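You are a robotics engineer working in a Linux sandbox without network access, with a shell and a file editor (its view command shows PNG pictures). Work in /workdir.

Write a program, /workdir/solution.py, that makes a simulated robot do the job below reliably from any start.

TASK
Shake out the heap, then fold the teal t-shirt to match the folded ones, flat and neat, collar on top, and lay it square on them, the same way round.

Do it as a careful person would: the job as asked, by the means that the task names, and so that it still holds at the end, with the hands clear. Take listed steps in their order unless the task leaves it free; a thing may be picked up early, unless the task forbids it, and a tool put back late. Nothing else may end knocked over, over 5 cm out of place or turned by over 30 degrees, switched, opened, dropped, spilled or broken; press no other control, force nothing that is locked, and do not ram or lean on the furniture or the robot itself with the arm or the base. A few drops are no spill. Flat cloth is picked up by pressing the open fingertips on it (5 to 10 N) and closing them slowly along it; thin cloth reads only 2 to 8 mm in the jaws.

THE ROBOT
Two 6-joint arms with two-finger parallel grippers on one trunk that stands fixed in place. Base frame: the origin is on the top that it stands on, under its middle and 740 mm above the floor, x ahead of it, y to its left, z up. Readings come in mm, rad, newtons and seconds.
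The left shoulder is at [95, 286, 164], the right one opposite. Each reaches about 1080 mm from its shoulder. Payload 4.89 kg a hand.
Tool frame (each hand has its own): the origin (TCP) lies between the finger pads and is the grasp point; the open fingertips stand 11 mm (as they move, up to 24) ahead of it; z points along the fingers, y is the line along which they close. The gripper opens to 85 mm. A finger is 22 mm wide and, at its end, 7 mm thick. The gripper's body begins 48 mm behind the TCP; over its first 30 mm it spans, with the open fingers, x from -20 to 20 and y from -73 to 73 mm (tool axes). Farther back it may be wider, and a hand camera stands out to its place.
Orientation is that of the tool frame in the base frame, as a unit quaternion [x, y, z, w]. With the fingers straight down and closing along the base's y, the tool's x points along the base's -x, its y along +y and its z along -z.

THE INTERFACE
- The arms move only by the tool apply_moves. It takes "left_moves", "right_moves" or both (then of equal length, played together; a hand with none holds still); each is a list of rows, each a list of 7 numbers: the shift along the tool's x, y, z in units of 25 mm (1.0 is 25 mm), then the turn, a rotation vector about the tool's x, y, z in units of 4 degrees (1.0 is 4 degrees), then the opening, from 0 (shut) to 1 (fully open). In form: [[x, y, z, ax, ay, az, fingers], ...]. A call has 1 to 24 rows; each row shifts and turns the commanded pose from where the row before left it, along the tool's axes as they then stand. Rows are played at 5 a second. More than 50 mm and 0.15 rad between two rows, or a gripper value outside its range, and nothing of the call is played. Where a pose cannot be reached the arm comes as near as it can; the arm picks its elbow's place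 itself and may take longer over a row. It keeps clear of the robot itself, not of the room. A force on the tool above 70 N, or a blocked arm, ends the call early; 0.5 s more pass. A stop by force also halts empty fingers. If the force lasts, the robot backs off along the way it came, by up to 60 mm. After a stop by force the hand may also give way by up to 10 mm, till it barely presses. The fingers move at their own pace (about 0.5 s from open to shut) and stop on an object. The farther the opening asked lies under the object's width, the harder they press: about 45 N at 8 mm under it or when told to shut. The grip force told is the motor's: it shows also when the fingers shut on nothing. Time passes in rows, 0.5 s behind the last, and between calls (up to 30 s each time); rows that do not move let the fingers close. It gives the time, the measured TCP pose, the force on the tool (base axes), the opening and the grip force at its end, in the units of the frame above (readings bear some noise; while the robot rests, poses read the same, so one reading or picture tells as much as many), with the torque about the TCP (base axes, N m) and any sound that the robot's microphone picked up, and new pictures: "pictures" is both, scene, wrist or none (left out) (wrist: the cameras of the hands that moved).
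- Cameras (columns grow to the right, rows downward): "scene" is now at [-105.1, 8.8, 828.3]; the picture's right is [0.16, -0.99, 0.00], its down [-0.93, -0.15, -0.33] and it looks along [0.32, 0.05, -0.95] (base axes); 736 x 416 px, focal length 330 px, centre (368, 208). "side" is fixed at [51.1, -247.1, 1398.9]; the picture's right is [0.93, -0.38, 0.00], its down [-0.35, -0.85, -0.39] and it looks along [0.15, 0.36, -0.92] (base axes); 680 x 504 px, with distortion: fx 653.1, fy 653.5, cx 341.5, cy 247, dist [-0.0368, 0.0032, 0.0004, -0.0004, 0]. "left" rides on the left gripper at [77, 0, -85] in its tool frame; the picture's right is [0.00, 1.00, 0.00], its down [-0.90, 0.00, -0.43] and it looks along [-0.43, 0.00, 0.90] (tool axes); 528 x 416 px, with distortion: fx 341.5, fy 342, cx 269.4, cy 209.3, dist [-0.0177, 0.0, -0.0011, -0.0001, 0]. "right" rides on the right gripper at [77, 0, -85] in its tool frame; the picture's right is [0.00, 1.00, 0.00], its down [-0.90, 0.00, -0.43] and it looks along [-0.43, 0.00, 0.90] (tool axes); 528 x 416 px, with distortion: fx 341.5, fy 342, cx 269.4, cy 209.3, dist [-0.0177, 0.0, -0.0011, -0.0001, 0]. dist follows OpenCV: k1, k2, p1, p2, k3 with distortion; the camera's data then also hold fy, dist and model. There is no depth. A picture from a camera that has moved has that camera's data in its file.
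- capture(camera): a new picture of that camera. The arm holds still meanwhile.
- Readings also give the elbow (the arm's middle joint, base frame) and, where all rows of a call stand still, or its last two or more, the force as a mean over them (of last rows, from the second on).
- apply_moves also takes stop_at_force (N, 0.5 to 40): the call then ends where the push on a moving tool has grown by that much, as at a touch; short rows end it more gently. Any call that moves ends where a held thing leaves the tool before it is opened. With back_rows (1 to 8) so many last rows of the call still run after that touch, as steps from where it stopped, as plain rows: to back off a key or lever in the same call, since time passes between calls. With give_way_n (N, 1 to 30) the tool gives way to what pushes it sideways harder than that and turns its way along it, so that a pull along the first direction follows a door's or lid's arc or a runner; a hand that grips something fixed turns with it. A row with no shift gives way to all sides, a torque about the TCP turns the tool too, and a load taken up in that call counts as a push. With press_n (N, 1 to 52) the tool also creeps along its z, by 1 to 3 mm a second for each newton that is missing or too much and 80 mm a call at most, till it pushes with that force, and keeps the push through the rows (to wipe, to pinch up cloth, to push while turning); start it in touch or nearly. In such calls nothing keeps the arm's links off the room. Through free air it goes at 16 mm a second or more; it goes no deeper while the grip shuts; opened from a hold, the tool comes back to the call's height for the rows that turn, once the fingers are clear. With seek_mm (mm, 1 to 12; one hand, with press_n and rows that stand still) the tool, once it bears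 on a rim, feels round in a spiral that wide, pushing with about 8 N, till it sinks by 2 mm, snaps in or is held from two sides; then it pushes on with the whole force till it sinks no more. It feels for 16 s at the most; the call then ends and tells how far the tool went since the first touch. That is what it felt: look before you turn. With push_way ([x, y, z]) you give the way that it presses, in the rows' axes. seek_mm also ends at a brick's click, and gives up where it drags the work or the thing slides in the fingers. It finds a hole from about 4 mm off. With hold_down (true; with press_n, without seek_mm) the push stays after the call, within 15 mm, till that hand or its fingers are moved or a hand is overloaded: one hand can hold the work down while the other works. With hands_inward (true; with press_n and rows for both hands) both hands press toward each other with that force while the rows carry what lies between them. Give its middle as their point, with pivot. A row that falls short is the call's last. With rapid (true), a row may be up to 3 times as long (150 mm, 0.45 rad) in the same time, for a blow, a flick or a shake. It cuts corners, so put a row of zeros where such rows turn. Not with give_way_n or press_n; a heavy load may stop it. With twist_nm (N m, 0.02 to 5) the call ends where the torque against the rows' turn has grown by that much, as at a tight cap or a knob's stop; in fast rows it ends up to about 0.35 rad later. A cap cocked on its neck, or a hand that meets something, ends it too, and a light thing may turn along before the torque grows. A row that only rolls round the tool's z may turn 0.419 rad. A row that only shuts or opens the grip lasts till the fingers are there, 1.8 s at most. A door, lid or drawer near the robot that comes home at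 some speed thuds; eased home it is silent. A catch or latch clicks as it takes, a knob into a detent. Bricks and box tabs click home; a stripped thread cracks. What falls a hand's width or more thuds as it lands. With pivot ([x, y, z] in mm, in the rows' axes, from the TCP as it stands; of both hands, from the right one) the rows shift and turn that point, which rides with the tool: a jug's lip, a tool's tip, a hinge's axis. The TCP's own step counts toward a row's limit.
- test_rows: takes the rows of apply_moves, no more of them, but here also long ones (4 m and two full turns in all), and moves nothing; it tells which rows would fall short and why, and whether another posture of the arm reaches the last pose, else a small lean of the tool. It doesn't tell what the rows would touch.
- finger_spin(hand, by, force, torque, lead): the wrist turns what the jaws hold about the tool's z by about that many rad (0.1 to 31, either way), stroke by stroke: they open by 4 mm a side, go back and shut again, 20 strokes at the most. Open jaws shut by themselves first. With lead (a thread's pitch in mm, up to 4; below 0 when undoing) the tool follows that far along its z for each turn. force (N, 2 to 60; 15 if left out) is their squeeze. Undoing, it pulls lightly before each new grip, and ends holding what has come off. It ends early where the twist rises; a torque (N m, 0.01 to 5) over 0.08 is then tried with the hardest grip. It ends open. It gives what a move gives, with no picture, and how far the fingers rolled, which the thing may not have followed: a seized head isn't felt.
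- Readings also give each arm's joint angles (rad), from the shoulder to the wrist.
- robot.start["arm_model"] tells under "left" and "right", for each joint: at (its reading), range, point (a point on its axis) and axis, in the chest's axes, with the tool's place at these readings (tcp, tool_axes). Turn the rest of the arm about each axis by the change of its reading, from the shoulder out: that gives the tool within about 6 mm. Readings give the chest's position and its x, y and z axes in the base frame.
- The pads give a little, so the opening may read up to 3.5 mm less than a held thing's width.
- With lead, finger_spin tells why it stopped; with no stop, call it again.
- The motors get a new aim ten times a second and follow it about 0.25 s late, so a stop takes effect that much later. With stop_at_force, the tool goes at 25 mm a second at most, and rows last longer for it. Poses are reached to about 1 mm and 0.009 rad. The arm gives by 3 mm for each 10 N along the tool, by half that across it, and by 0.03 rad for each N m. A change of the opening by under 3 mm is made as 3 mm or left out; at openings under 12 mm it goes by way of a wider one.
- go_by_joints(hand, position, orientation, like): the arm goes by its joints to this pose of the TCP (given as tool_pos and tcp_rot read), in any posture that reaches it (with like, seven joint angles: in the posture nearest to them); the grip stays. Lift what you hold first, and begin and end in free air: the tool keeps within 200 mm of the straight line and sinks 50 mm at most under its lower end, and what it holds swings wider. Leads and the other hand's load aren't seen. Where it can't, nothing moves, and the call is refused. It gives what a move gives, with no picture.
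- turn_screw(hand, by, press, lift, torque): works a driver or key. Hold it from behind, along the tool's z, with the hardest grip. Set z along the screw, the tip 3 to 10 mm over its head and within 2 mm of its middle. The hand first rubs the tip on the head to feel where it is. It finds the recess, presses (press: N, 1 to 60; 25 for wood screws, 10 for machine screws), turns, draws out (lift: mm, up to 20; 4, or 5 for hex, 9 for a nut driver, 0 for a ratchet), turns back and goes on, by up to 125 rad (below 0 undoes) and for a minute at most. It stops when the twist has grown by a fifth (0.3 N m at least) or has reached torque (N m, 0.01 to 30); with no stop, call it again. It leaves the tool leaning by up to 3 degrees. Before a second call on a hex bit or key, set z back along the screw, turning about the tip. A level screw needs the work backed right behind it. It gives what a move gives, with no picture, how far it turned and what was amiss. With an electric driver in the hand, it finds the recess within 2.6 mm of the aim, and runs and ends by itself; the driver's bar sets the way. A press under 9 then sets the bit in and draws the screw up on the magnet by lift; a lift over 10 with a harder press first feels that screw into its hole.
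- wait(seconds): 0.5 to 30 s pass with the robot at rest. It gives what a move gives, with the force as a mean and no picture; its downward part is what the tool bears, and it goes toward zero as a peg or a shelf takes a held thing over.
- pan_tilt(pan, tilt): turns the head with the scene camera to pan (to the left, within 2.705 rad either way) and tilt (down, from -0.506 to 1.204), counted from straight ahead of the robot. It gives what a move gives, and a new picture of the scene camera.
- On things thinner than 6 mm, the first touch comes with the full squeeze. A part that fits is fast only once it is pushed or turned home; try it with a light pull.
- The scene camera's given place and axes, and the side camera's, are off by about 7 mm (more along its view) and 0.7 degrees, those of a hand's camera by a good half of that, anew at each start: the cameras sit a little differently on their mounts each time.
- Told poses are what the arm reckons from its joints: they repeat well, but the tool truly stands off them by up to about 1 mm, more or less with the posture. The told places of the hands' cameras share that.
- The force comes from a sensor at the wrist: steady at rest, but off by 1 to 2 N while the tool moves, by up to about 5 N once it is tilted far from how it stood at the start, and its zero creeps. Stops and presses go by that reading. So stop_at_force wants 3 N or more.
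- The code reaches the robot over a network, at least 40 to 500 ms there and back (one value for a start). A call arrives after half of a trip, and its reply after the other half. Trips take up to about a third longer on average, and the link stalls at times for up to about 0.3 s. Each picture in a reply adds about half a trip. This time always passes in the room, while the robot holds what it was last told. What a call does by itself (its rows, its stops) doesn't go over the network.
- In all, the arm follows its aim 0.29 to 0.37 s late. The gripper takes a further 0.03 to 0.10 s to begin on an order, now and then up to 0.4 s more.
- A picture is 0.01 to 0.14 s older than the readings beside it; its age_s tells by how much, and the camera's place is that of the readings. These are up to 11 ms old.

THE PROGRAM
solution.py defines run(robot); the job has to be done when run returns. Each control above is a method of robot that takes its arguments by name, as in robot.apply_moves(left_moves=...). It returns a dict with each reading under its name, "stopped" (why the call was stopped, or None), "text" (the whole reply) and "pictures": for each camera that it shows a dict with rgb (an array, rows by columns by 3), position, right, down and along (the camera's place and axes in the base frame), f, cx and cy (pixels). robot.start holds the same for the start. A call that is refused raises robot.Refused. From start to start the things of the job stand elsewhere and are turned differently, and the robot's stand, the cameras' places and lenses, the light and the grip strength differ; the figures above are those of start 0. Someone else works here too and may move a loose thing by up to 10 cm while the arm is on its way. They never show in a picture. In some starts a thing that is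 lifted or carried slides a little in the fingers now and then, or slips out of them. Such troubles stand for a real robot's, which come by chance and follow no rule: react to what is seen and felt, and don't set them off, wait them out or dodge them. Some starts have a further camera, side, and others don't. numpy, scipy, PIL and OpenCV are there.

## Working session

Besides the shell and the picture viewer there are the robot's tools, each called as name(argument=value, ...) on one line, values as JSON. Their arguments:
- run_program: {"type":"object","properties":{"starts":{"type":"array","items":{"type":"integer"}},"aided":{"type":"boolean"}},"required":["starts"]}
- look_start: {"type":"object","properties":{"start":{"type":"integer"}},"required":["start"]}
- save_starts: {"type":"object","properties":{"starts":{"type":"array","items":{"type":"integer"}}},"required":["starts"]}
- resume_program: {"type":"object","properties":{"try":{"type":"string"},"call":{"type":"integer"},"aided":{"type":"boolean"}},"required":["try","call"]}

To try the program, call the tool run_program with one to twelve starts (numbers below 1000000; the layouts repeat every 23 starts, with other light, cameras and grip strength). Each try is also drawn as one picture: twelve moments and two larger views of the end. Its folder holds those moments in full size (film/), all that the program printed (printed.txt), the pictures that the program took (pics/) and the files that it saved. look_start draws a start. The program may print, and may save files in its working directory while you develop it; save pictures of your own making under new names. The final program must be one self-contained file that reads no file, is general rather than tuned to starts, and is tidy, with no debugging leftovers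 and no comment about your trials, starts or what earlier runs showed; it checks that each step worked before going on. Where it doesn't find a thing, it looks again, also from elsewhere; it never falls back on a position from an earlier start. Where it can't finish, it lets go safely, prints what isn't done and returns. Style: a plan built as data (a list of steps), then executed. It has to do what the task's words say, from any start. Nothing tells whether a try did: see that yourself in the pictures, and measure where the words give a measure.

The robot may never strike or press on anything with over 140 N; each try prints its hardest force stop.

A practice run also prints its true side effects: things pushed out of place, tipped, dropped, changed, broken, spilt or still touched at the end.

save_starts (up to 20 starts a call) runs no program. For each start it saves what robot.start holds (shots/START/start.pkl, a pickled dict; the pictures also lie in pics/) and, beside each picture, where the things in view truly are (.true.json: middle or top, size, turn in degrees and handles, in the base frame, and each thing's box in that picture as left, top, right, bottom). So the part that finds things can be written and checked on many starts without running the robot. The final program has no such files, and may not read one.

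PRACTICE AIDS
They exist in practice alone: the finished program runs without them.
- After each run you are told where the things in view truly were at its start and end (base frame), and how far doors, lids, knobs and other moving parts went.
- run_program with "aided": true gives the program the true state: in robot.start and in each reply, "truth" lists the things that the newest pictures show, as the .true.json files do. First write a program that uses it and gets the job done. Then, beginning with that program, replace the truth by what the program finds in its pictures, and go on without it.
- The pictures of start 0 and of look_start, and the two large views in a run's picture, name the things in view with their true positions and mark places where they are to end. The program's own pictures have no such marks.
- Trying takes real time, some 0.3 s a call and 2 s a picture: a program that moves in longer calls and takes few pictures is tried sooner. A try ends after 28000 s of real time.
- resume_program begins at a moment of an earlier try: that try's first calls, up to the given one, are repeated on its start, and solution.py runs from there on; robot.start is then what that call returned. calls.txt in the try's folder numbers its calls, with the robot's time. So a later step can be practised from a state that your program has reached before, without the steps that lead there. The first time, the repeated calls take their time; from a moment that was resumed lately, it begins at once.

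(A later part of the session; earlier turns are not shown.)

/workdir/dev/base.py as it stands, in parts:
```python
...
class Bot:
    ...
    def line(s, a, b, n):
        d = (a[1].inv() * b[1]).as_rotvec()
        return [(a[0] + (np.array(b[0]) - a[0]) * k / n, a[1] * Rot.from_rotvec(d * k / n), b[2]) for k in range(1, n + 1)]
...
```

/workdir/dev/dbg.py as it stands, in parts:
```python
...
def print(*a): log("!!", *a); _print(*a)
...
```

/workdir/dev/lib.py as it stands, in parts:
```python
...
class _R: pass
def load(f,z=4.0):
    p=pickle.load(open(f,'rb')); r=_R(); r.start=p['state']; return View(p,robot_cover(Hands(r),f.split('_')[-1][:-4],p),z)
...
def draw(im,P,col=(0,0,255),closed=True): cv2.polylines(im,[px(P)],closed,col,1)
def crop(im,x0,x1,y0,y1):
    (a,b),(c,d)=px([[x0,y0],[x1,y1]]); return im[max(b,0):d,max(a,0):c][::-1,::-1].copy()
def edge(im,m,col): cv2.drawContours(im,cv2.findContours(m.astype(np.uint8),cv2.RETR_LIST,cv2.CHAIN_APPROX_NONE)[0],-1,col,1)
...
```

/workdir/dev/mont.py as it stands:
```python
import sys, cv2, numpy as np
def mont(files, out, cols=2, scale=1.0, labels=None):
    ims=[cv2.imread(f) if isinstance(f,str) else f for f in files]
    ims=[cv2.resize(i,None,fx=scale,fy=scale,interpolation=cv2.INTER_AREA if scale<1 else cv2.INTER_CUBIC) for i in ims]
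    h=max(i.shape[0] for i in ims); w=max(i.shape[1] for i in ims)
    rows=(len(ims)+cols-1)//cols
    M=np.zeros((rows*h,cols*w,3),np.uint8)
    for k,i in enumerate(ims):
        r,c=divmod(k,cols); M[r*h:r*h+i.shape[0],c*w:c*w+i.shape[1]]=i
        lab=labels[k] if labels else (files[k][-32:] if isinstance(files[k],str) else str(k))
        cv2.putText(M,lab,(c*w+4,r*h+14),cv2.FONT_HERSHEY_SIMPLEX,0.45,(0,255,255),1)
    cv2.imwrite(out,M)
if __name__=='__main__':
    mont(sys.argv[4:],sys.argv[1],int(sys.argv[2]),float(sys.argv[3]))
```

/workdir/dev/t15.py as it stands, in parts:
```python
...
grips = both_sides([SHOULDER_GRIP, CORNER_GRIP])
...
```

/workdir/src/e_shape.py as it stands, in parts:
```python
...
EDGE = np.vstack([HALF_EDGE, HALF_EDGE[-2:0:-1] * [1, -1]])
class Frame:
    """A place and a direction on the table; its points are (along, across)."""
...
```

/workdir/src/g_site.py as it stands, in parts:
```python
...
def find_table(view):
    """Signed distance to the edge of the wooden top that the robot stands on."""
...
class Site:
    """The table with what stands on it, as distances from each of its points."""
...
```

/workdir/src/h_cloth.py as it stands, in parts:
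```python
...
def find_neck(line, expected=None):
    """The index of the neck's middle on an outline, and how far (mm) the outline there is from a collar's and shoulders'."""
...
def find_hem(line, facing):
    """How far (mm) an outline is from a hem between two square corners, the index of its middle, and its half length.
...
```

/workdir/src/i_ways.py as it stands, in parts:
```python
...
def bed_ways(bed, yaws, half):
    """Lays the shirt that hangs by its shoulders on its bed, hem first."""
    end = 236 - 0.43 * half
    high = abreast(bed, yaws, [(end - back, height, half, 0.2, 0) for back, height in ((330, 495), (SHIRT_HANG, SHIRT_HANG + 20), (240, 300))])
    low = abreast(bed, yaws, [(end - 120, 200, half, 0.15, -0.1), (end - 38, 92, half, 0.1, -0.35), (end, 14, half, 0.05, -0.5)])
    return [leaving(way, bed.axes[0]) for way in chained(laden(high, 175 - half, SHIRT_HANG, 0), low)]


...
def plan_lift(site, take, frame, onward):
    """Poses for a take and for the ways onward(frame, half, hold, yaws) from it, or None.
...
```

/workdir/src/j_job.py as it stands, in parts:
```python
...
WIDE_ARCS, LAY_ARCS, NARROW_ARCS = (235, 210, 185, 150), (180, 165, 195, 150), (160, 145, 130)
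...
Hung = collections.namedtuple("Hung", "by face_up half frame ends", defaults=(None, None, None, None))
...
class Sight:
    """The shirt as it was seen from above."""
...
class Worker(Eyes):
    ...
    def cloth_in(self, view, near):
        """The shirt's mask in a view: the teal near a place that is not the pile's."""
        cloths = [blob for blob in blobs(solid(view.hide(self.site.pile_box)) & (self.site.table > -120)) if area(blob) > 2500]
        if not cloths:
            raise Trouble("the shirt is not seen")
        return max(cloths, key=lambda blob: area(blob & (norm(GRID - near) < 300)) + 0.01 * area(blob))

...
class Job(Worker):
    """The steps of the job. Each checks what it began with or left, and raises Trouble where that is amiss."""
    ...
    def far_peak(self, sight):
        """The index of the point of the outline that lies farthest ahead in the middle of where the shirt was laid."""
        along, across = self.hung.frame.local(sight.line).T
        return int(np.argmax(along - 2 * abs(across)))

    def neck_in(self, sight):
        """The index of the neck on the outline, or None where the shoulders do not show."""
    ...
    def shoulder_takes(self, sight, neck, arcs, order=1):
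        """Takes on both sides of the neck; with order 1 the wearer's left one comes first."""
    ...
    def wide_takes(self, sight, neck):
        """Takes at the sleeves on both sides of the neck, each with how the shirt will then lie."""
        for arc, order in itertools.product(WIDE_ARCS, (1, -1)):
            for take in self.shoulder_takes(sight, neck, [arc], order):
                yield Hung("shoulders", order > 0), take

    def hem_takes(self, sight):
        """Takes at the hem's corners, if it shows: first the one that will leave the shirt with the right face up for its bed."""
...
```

```bash
cd /workdir; for d in runs/0*_start*; do s=${d##*start}; l=$((s%23)); if [ $l = 22 -o $l = 6 -o $l = 15 ]; then echo "$d [$l] $(grep -cE 'flatness' $d/log.txt 2>/dev/null) $(grep -E 'flatness' $d/log.txt 2>/dev/null| head -4 | sed 's/ *flatness//' | tr '\n' ' ' | cut -c1-200)"; fi; done; ls runs/027_start206 | head -5; ls runs/027_start206/film | head -20; cat /tmp/q74.py
```

```text
runs/004_start6 [6]  
runs/014_start15 [15] 0 
runs/014_start22 [22] 0 
runs/014_start6 [6] 0 
runs/015_start6 [6] 0 
runs/016_start75 [6] 2  [15.41, 474.92, 0.0, 0.14]  [10.26, 472.88, 0.0, 0.29] 
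runs/017_start98 [6] 2  [2.306, 3.97, 85.174, 0.053, 0.0]  [5.279, 7.162, 10.189, 0.013, 0.0] 
runs/022_start130 [15] 0 
runs/023_start144 [6] 0 
runs/023_start153 [15] 0 
runs/023_start160 [22] 2  [17.816, 11.679, 11.983, 0.097, 194.412]  [4.398, 3.53, 3.967, 0.027, 239.954] 
runs/026_start167 [6] 12  [18.307, 20.302, 16.619, 0.094, 190.412]  [6.653, 6.027, 81.917, 0.073, 223.667]  [8.409, 11.745, 39.596, 0.083, 207.692]  [58.208, 15.245, 22.891, 0.091, 151.327] 
runs/026_start183 [22] 3  [4.281, 5.796, 11.499, 0.029, 222.047]  [10.539, 10.581, 11.065, 0.046, 222.762]  [10.937, 7.347, 10.379, 0.049, 228.279] 
runs/027_start190 [6] 2  [10.928, 8.869, 15.165, 0.068, 209.957]  [4.054, 6.802, 8.468, 0.023, 223.206] 
runs/027_start199 [15] 1  [5.308, 6.892, 35.119, 0.036, 191.079] 
runs/027_start206 [22] 12  [7.327, 7.106, 30.103, 0.049, 216.085]  [9.664, 7.817, 13.685, 0.06, 204.839]  [8.055, 9.85, 24.609, 0.089, 206.386]  [7.839, 12.616, 20.439, 0.071, 211.763] 
calls.txt
film
film.png
log.txt
p002_scene.pkl
00_0s.png
01_65s.png
02_89s.png
03_131s.png
04_192s.png
05_240s.png
06_338s.png
07_423s.png
08_584s.png
09_811s.png
10_905s.png
11_1026s.png
import re,sys,glob,numpy as np
for d in sorted(glob.glob('/workdir/runs/'+sys.argv[1])):
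    out=''
    for l in open(d+'/log.txt'):
        m=re.search(r'  (\S*lay_flat) \| l (\[.*?\]).*\| r (\[.*?\])',l)
        if m:
            h=np.linalg.norm(np.subtract(eval(m[2]),eval(m[3])))/2
            if m[1]=='squeeze<pinch<take<lay_flat': out=f'{d[-3:]} take {h:.0f}'
            if m[1]=='hang<lay_flat' and 'STOP' in l: out+=f' taut {h:.0f}'
            if m[1]=='lay<lay_flat': out+=f' high {h:.0f}'
            if m[1]=='grip<put<lay<lay_flat': out+=f' low {h:.0f}'
        if 'flatness' in l and out: print(out,[round(x,3 if x<1 else None) for x in eval(l.split('flatness')[1])]); out=''
```

```bash
cd /workdir; HALF=340 python3 dev/v2.py 8 0.6 'see<(check_flat)' 027_start190 027_start189 027_start191 027_start186 027_start192 027_start199 027_start185
```

```text
(no output)
```

View /workdir/dev/a.png

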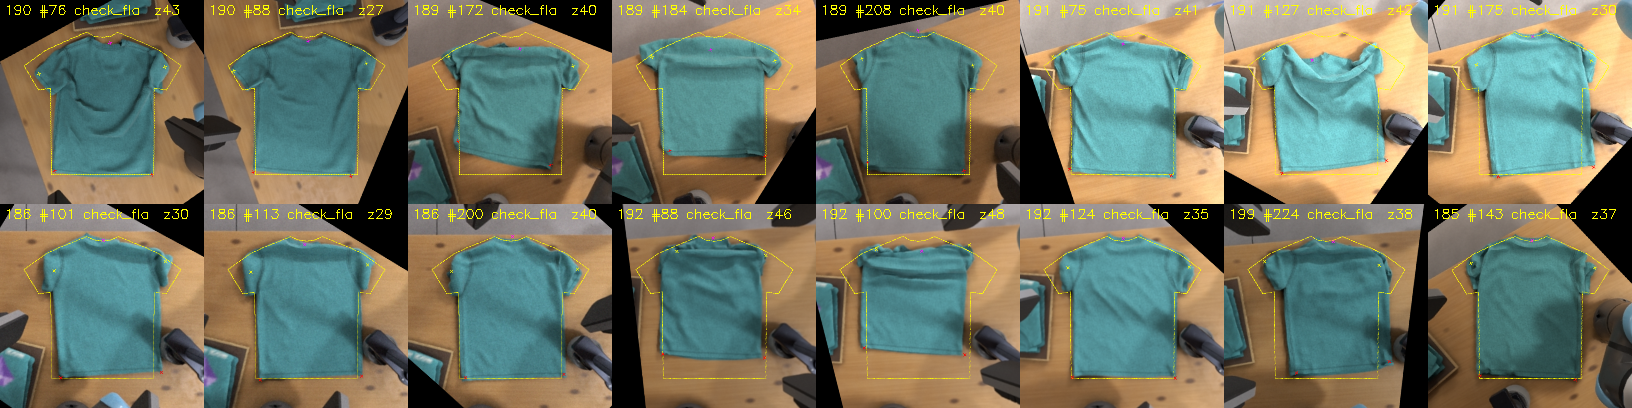

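```bash
cd /workdir; SKIP=0 python3 dev/v3.py 9 0.62 027_start199
```

```text
(no output)
```

View /workdir/dev/a.png

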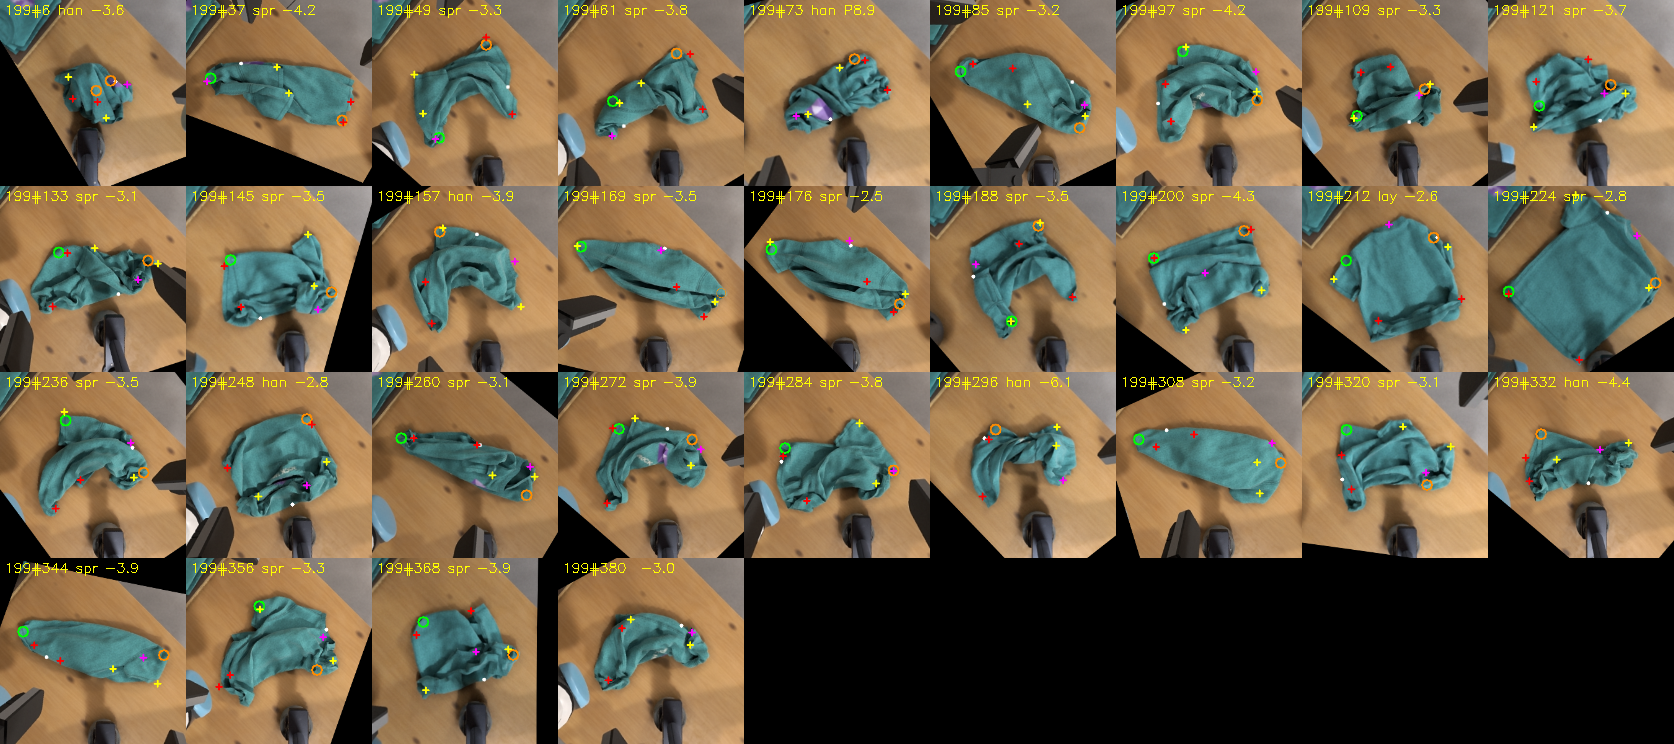

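```bash
cd /workdir; cat /tmp/q71.py; cat dev/lib.py | head -70; cat src/g_site.py; python3 /tmp/q71.py 15 22 6 0 2 3 7 8 9 10 17 19
```

```text
exec(open('/workdir/dev/lib.py').read())
ims=[];labs=[]
for n in map(int,sys.argv[1:]):
    v,table,pile=site_of(n); aside,lane,bed,trail=[Frame(*x) for x in pickle.load(open(f'/tmp/places{n}.pkl','rb'))]; site=Site(table,aside)
    im=v.rgb[...,::-1].copy(); draw(im,bed(EDGE)); draw(im,aside(CORNERS*BOARD_HALF),(255,0,0)); edge(im,site.free>0,(0,255,0)); draw(im,lane(np.vstack([LANE_EDGE,LANE_EDGE[::-1]*[1,-1]])),(0,255,255))
    ims.append(crop(im,-290,750,-700,700)); labs.append(str(n)); print(n,bed.origin,round(np.degrees(bed.angle)),pile.local(aside.origin).round())
mont(ims,'/workdir/dev/a.png',3,0.85,labs)
import glob,sys,pickle,json
sys.path.insert(0,'/workdir/dev')
exec(''.join(open(f).read() for f in sorted(glob.glob('/workdir/src/[a-y]_*.py'))))
PILES = {0: (539.0, 343.0, 25.0), 1: (312.0, 255.0, 102.0), 2: (428.0, 330.0, 32.0), 3: (432.0, 304.0, 36.0), 4: (279.0, 285.0, 88.0), 5: (193.0, 215.0, 87.0), 6: (168.0, -214.0, -101.0), 7: (459.0, 195.0, 27.0), 8: (516.0, 322.0, 38.0), 9: (521.0, 280.0, 58.0), 10: (334.0, 252.0, 72.0), 11: (391.0, 395.0, 98.0), 12: (320.0, 317.0, 77.0), 13: (359.0, 317.0, 79.0), 14: (311.0, 369.0, 66.0), 15: (435.0, 225.0, 52.0), 16: (356.0, 333.0, 96.0), 17: (433.0, 185.0, 43.0), 18: (310.0, 472.0, 111.0), 19: (483.0, 198.0, 49.0), 20: (370.0, 362.0, 115.0), 21: (345.0, 370.0, 66.0), 22: (182.0, -212.0, -98.0)}
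def pile_of(n): x,y,a=PILES[n%23]; return Frame((x,y),np.radians(a-90))
from mont import mont
class _R: pass
def load(f,z=4.0):
    p=pickle.load(open(f,'rb')); r=_R(); r.start=p['state']; return View(p,robot_cover(Hands(r),f.split('_')[-1][:-4],p),z)
def px(P): return np.round((np.asarray(P)[...,:2]-CORNER)[...,::-1]/CELL).astype(np.int32)
def draw(im,P,col=(0,0,255),closed=True): cv2.polylines(im,[px(P)],closed,col,1)
def crop(im,x0,x1,y0,y1):
    (a,b),(c,d)=px([[x0,y0],[x1,y1]]); return im[max(b,0):d,max(a,0):c][::-1,::-1].copy()
def edge(im,m,col): cv2.drawContours(im,cv2.findContours(m.astype(np.uint8),cv2.RETR_LIST,cv2.CHAIN_APPROX_NONE)[0],-1,col,1)
def site_of(n):
    import os
    f=f'/workdir/runs/014_start{n}/p002_scene.pkl'
    if os.path.exists(f): v=load(f,0.)
    else:
        s=pickle.load(open(f'/workdir/shots/{n}/start.pkl','rb')); r=_R(); r.start=s; p=s['pictures']['scene']; v=View(p,robot_cover(Hands(r),'scene',p),0.)
    return v,find_table(v),pile_of(n)
def dataset(pat=''):
    import re
    un=lambda b:np.unpackbits(b)[:GRID.shape[0]*GRID.shape[1]].reshape(GRID.shape[:2])>0
    for key,d in pickle.load(open('/tmp/data.pkl','rb')).items():
        if d is None or not re.search(pat,key): continue
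        v=View.__new__(View); v.__dict__.update(d['view']); v.rgb=cv2.imdecode(v.rgb,1)
        for k in ('teal','purple','wood','seen'): setattr(v,k,un(getattr(v,k)))
        yield key,v,un(d['cloth']),d['truth']
def states(pat=''):
    import re
    un=lambda b:np.unpackbits(b)[:GRID.shape[0]*GRID.shape[1]].reshape(GRID.shape[:2])>0
    for key,d in pickle.load(open('/tmp/states.pkl','rb')).items():
        if not re.search(pat,key): continue
        v=View.__new__(View); v.rgb=cv2.imdecode(d['rgb'],1)
        for k in d['masks']: setattr(v,k,un(d['masks'][k]))
        d=dict(d,**{k:Frame(d[k][:2],d[k][2]) for k in('lane','bed','pile')})
        yield key,Sight(v,un(d['cloth'])),d
def tile(sight,marks,half=300,scale=0.7,frame=None):
    im=sight.view.rgb[...,::-1].copy()
    for P,col,kind in marks:
        if kind=='o': cv2.circle(im,tuple(px(P).tolist()),8,col,2)
        elif kind=='.': cv2.circle(im,tuple(px(P).tolist()),3,col,-1)
        else: cv2.drawMarker(im,tuple(px(P).tolist()),col,cv2.MARKER_CROSS,11,2)
    C=Frame(0*CORNER,frame.angle if frame else 0); L=C.local(sight.line); C=Frame(C((L.min(0)+L.max(0))/2),C.angle)
    a=np.arange(half,-half,-2/scale); c=((C(np.stack(np.meshgrid(a,a,indexing='ij'),-1))-CORNER)/CELL).astype(np.float32)
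    return cv2.remap(im,c[...,1],c[...,0],cv2.INTER_AREA)
def tmarks(T): return [] if T is None else [(P,c,'+') for P,c in zip(T,[(0,0,255),(0,0,255),(0,255,255),(0,255,255),(255,0,255)])]


# ---------------------------------------------------------------- the table and the pile

PILE_HALF, PILE_TOP = np.array([122.0, 107.0]), 50.0
BOARD_HALF = np.array([150.0, 128.0])
PRINT_AT, COLLAR_AT = 35.0, -105.0
CORNERS = np.array([[1, 1], [-1, 1], [-1, -1], [1, -1]], float)


def rim(half, step=40.0):
    return resampled(CORNERS[[0, 1, 2, 3, 0]] * half, step)[:-1]


def solid(view):
    """Cloth with its print, without specks."""
    return grown(grown(ndimage.binary_fill_holes(grown(view.teal | view.purple, 4)), -8), 4)


def find_table(view):
    """Signed distance to the edge of the wooden top that the robot stands on."""
    near = view.wood & (norm(GRID) < 330)
    if area(near) < 2e4:
        raise Trouble("the table is not seen")
    ratios = np.diff(np.log(cv2.GaussianBlur(view.rgb.astype(np.float32), (0, 0), 1.5) + 6), axis=-1)
    like = grown(grown(view.seen & (norm(ratios - np.median(ratios[near], axis=0)) < 0.13), -5), 5)
    top = max(blobs(like | grown(solid(view), 20)), key=lambda blob: area(blob & near))
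    return depth_in(filled(cv2.boxPoints(cv2.minAreaRect(GRID[top & like].astype(np.float32)))))


def find_pile(view):
    """The frame of the pile, its first axis from the collar to the fold, or None."""
    cloth, best = solid(view), (0.7, None)
    inside = np.vstack([rim(PILE_HALF - 18), rim(PILE_HALF / 2)])
    inner, outer = cloth + 0.6 * ~view.seen, (view.seen & ~cloth) + 0.6 * ~view.seen
    for mark in blobs(grown(grown(view.purple, 5), -5)):
        for angle in np.radians(np.arange(0, 360, 4)) if area(mark) > 1500 else ():
            frame = Frame(GRID[mark].mean(0) - PRINT_AT * heading(angle), angle)
            score = sample(inner, frame(inside)).mean() * sample(outer, frame(rim(PILE_HALF + 24))).mean()
            if score > best[0]:
                best = (score, frame)
    return best[1]


def hull(mask):
    return filled(cv2.convexHull(GRID[mask].astype(np.float32))[:, 0])


def measure_pile(view):
    """The pile's frame from a close view, or None."""
    rough = find_pile(view)
    if rough is None:
        return None
    cloth = blobs(solid(view) & filled(rough(CORNERS * (PILE_HALF + 20))))[0]
    frame, misses = fit_edge(depth_in(hull(cloth)), rim(PILE_HALF - 3, 8.0), rough)
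    return frame if np.median(np.abs(misses)) < 8 else None


POSTS = np.array([[0, 0], [40, 0], SHOULDER["left"][:2], SHOULDER["right"][:2]])
POST_DISTANCES = (norm(GRID[:, :, None] - POSTS) - [42.0, 30.0, 70.0, 70.0]).min(-1)
BASE_DISTANCES = norm(GRID[:, :, None] - POSTS[2:]).min(-1)


class Site:
    """The table with what stands on it, as distances from each of its points."""

    def __init__(self, table, pile):
        self.table, self.pile = table, pile
        self.posts, self.bases = POST_DISTANCES, BASE_DISTANCES
        self.board = -depth_in(filled(pile(CORNERS * BOARD_HALF)))
        self.free = np.min([table, self.posts, self.board], 0)
        self.pile_box = np.array([at(corner, z) for corner in pile(CORNERS * (PILE_HALF + 9)) for z in (8, PILE_TOP)])
        rods = [[at(pile([end, across]), 15) for across in (-70, 0, 70)] for end in (-85, 85)]
        self.pile_rods = (np.array(rods[0]), np.array(rods[1]), np.full(3, 42.0))

    def bears(self, origin):
        """Whether the board could stand at another origin."""
        edge = Frame(origin, self.pile.angle)(rim(BOARD_HALF, 25))
        return sample(self.table, edge).min() > -25 and sample(self.posts, edge).min() > min(20, sample(self.posts, self.pile(rim(BOARD_HALF, 25))).min() - 8)

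    def pinch_turns(self, point, yaw, turns=(0.0,)):
        """Those turns of a pinch with which both fingers come down on the free table."""
        return [turn for turn in turns if sample(self.free, point + np.outer([-25, 25], perp(heading(yaw + turn)))).min() > 8]

    def plan(self, ways, turns=None, hands=None, idle=PARKED):
        return plan_ways(ways, turns, hands, self.pile_rods, idle)
15 [276.  64.] -55 [ -0. 180.]
22 [300. 190.] 240 [0. 0.]
6 [330. 142.] 250 [0. 0.]
0 [264.  58.] -55 [0. 0.]
2 [276.  70.] -45 [ -0. 120.]
3 [270.  58.] -55 [  0. 120.]
7 [258.  46.] -60 [  0. 120.]
8 [264.  46.] -55 [0. 0.]
9 [264.  52.] -55 [0. 0.]
10 [282.  82.] -45 [ -0. 240.]
17 [294.  76.] -45 [ -0. 240.]
19 [288.  76.] -45 [ -0. 180.]
```

View /workdir/dev/a.png

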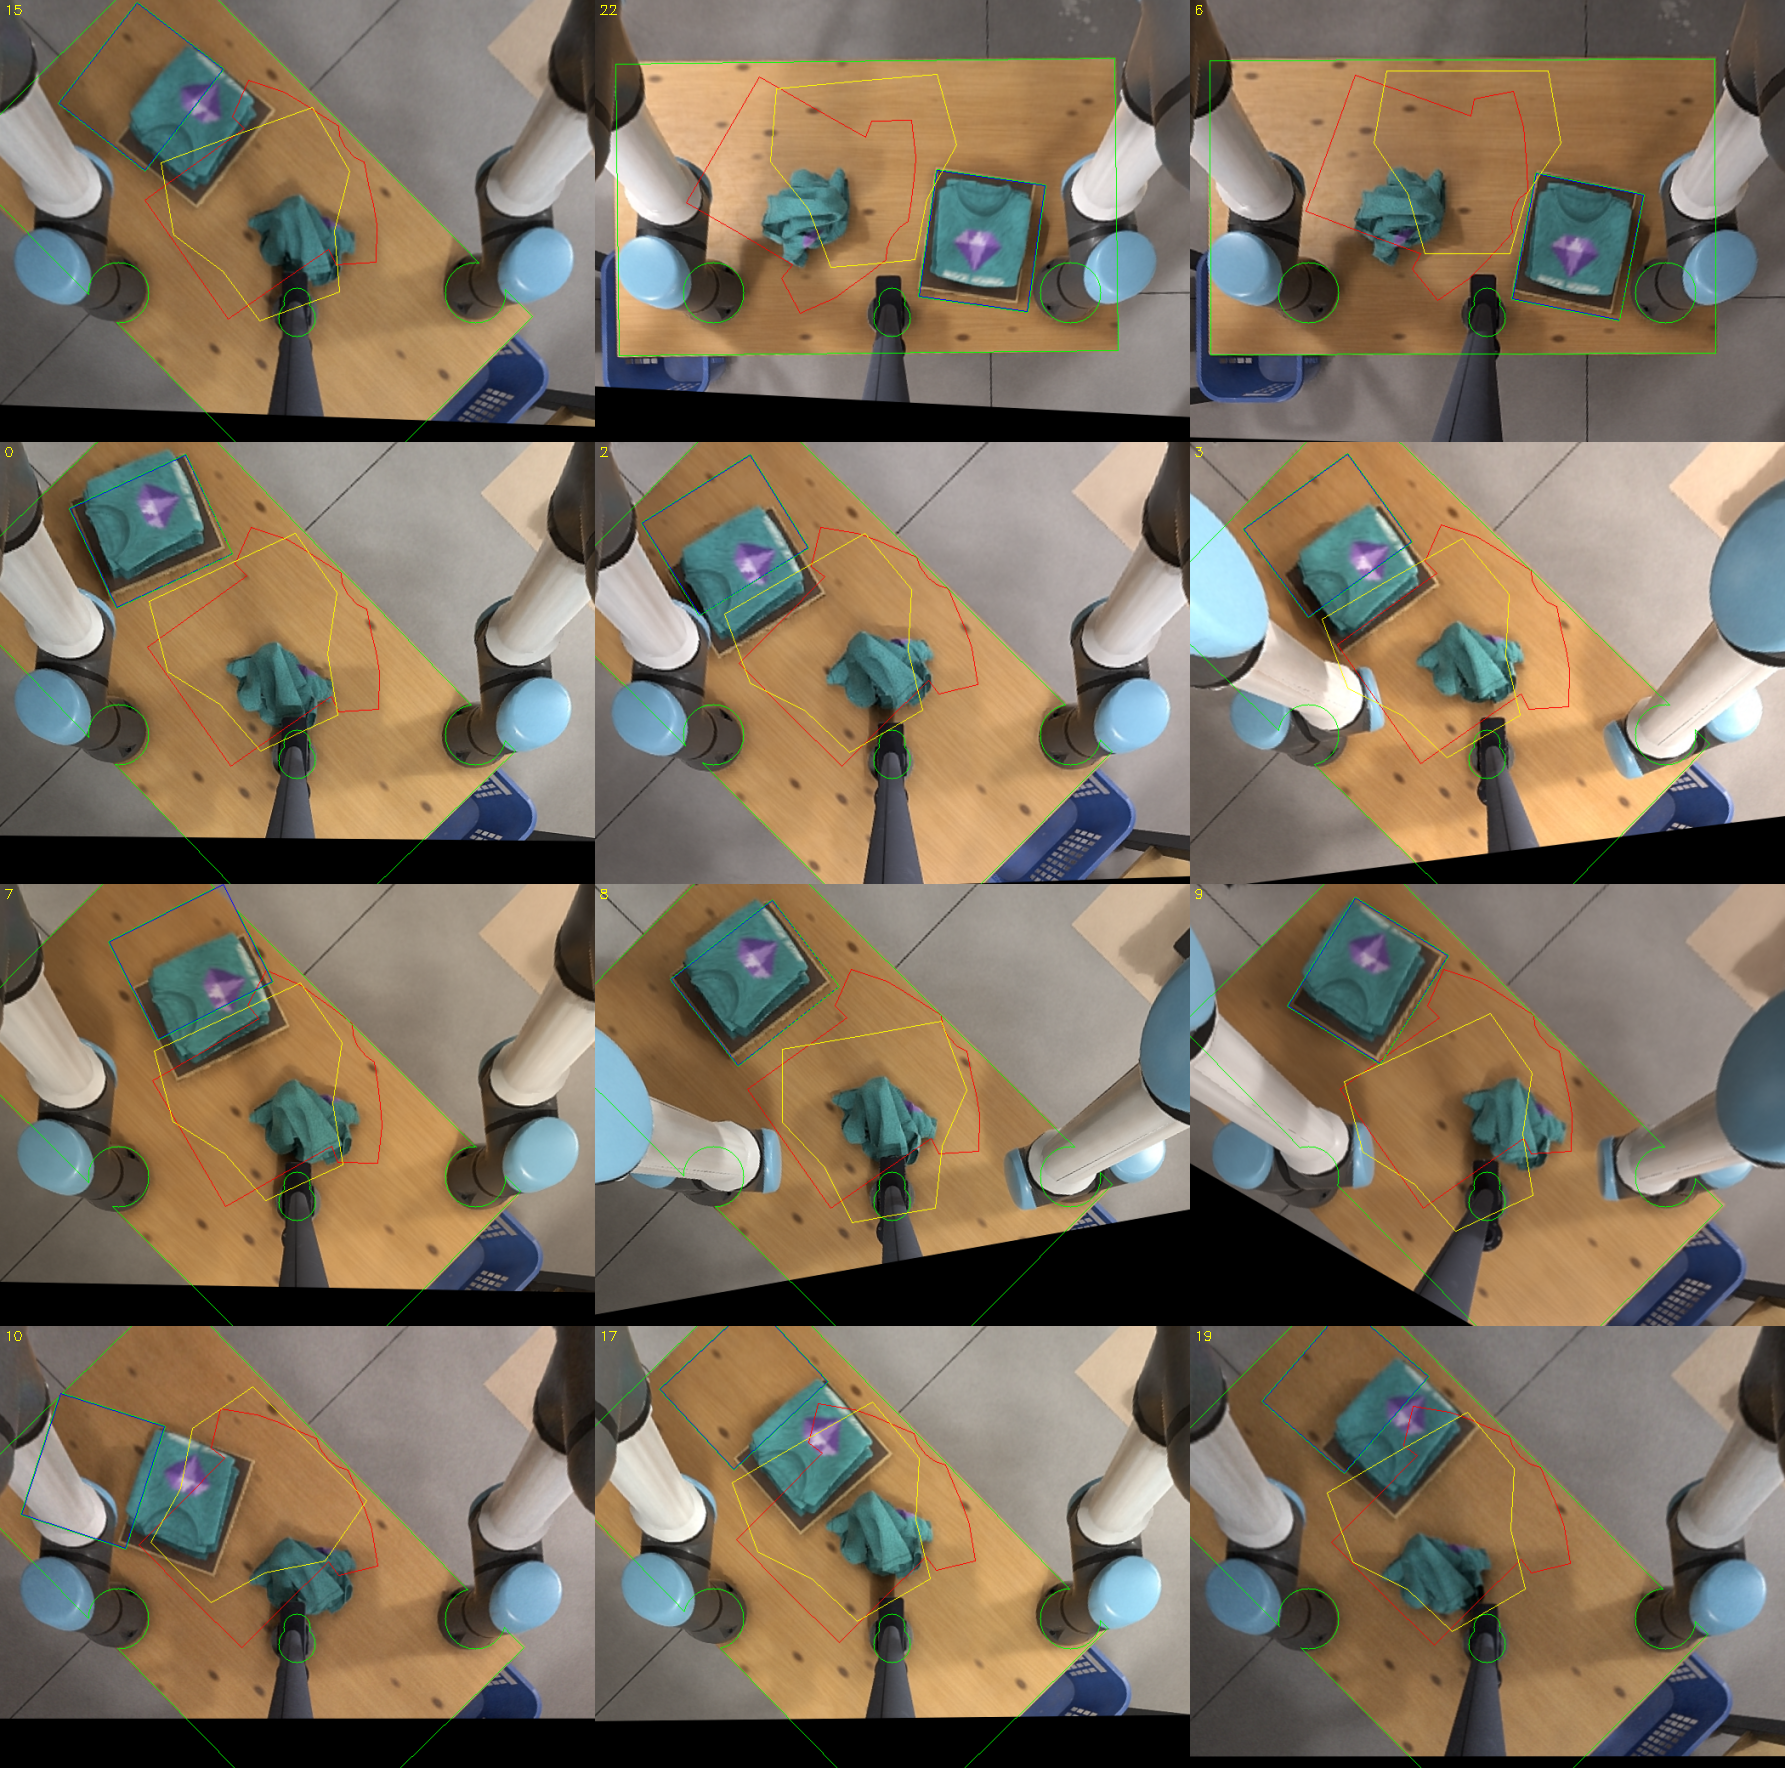

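```bash
cd /workdir; cat > /tmp/q80.py <<'E'
exec(open('/workdir/dev/lib.py').read())
def fr(t): return None if t is None else Frame(t[:2],t[2])
d,n=sys.argv[1],int(sys.argv[2])
f=glob.glob(f'/workdir/runs/{d}/p{n:03d}_*.pkl')[0]; p=pickle.load(open(f,'rb')); F={k:fr(v) for k,v in p['frames'].items()}; pile=fr(p['pile'])
table=find_table(load(f'/workdir/runs/{d}/p002_scene.pkl',0.))
r=_R(); r.start=p['state']; job=Job(r); job.site=Site(table,pile); job.keep_off=job.site.pile_rods
job.bed,job.lane=F['bed'],F['lane']; v=load(f,4.); s=Sight(v,job.cloth_in(v,job.bed.origin)); job.hung=Hung('shoulders',False,166,job.bed); job.lowest=job.bed.angle+np.pi
print('bed',job.bed.origin,np.degrees(job.bed.angle),'lane',job.lane.origin,np.degrees(job.lane.angle))
print('neck',find_neck(s.line,s.line[job.far_peak(s)]),job.neck_in(s), 'hem',find_hem(s.line,job.lowest))
neck=job.neck_in(s)
for arcs in (NARROW_ARCS,LAY_ARCS):
  for t in job.shoulder_takes(s,neck,arcs): print(arcs,t.grips.round().tolist(),t.turns,bool(plan_lift(job.site,t,job.bed,shoulder_ways)))
for h,t in job.hem_takes(s): print('hem',t.grips.round().tolist(),t.turns,bool(plan_lift(job.site,t,job.lane,lane_ways)))
for h,t in job.wide_takes(s,neck): print('wide',h.face_up,t.grips.round().tolist(),t.turns,bool(plan_lift(job.site,t,job.lane,lane_ways)))
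im=v.rgb[...,::-1].copy(); edge(im,job.site.free>0,(0,255,0)); draw(im,job.bed(EDGE)); draw(im,s.line,(255,255,255))
cv2.imwrite('/workdir/dev/a.png',cv2.resize(crop(im,-150,650,-400,500),None,fx=1.5,fy=1.5))
E
OMP_NUM_THREADS=1 python3 /tmp/q80.py 027_start199 224; grep -B14 -A3 "^!! push" runs/027_start186/log.txt | cut -c1-210 | head -70; grep -nE "STOP" runs/027_start202/log.txt | grep -v "changed by" | cut -c1-330
```

```text
#231 t=666.2 real=4146 cpu=466  stack | l [331, 630, 302] F[-1.0, -0.7, 0.0] w7.2 | r [196, 545, 303] F[1.5, -0.2, -1.3] w6.7
#232 t=669.9 real=4167 cpu=466  put<stack | l [449, 443, 68] F[-2.1, -0.2, 1.1] w7.2 | r [313, 358, 69] F[0.4, 0.2, 0.8] w7.2
#233 t=671.1 real=4172 cpu=466  grip<put<stack | l [448, 443, 68] F[-1.9, -0.5, 0.7] w34.4 | r [313, 358, 68] F[0.8, -0.2, -0.5] w33.9
#234 t=672.4 real=4177 cpu=466  put<stack | l [461, 421, 133] F[-1.8, -0.8, 0.1] w34.4 | r [325, 336, 133] F[0.9, -0.2, -1.0] w33.9
#235 t=675.5 real=4179 cpu=467  travel<look<neatness<check_stack | l [371, 514, 489] F[-1.6, -0.1, -0.8] w85.1 | r [501, -470, 279] F[0.9, 0.6, 0.8] w85.1
#236 t=675.5 real=4179 cpu=467 left look<neatness<check_stack
     truth [[198.0, 527.0, 53.0], [317.0, 596.0, 52.0], [361.0, 497.0, 69.0], [284.0, 494.0, 61.0]] neck [262.0, 575.0, 52.0] open 0.28 top 93.0
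     fit_box [318. 475.] 302 size [227. 223.] out 8 in -18
     neatness [-100.98, -1.81, 0.04, 21.71, 7.55]
#237 t=677.2 real=4181 cpu=467  travel<look<locate_pile<move_board<put_back | l [341, 489, 501] F[-1.4, 1.3, -1.0] w85.1 | r [500, -470, 278] F[0.2, 0.2, 0.3] w85.1
#238 t=677.2 real=4181 cpu=467 left look<locate_pile<move_board<put_back
     truth [[198.0, 527.0, 53.0], [317.0, 596.0, 52.0], [361.0, 497.0, 69.0], [284.0, 494.0, 61.0]] neck [262.0, 575.0, 52.0] open 0.28 top 93.0
     measure_pile ([324.0, 478.0], np.float64(302.4))
     move_board goal [421. 336.] now [324. 478.] 302.4 home 301.1
!! push the pile back: the board is not back in its place
#239 t=679.0 real=4183 cpu=467  travel<look<locate_pile<move_board<put_back | l [341, 479, 472] F[-1.9, 0.5, -0.2] w85.1 | r [500, -470, 278] F[0.2, -0.2, 0.6] w85.1
#240 t=679.0 real=4183 cpu=467 left look<locate_pile<move_board<put_back
     truth [[198.0, 527.0, 53.0], [317.0, 596.0, 52.0], [361.0, 497.0, 69.0], [284.0, 494.0, 61.0]] neck [262.0, 575.0, 52.0] open 0.28 top 93.0
     measure_pile ([322.0, 479.0], np.float64(302.5))
     move_board goal [421. 336.] now [322. 479.] 302.5 home 301.1
!! push the pile back: the board is not back in its place
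#241 t=681.3 real=4185 cpu=467  travel<look<locate_pile<move_board<put_back | l [312, 441, 447] F[-0.7, -0.2, 0.5] w85.1 | r [500, -470, 278] F[0.3, 0.0, 0.6] w85.1
#242 t=681.3 real=4186 cpu=467 left look<locate_pile<move_board<put_back
     truth [[198.0, 527.0, 53.0], [317.0, 596.0, 52.0], [361.0, 497.0, 69.0], [284.0, 494.0, 61.0]] neck [262.0, 575.0, 52.0] open 0.28 top 93.0
211:#139 t=360.7 real=2127 cpu=88  squeeze<pinch<fold<fold_side | l [334, -360, 6] F[-0.1, 0.4, 2.6] w4.8 | r [24, -196, 8] F[1.3, -1.3, 0.6] w3.2 STOP stopped in row 7 (right hand): the force on the tool passed its limit  Q [1.07, 0.96, 0.96, 1.92, 1.57, 0.73] [1.61, -0.12, 2.66, 2.35, 1.99, -1.15]Traceback (most recent call last):
  File "/tmp/q80.py", line 6, in <module>
    r=_R(); r.start=p['state']; job=Job(r); job.site=Site(table,pile); job.keep_off=job.site.pile_rods
                                    ~~~^^^
  File "<string>", line 1559, in __init__
  File "<string>", line 1393, in __init__
  File "<string>", line 683, in __init__
KeyError: 'pictures'
```

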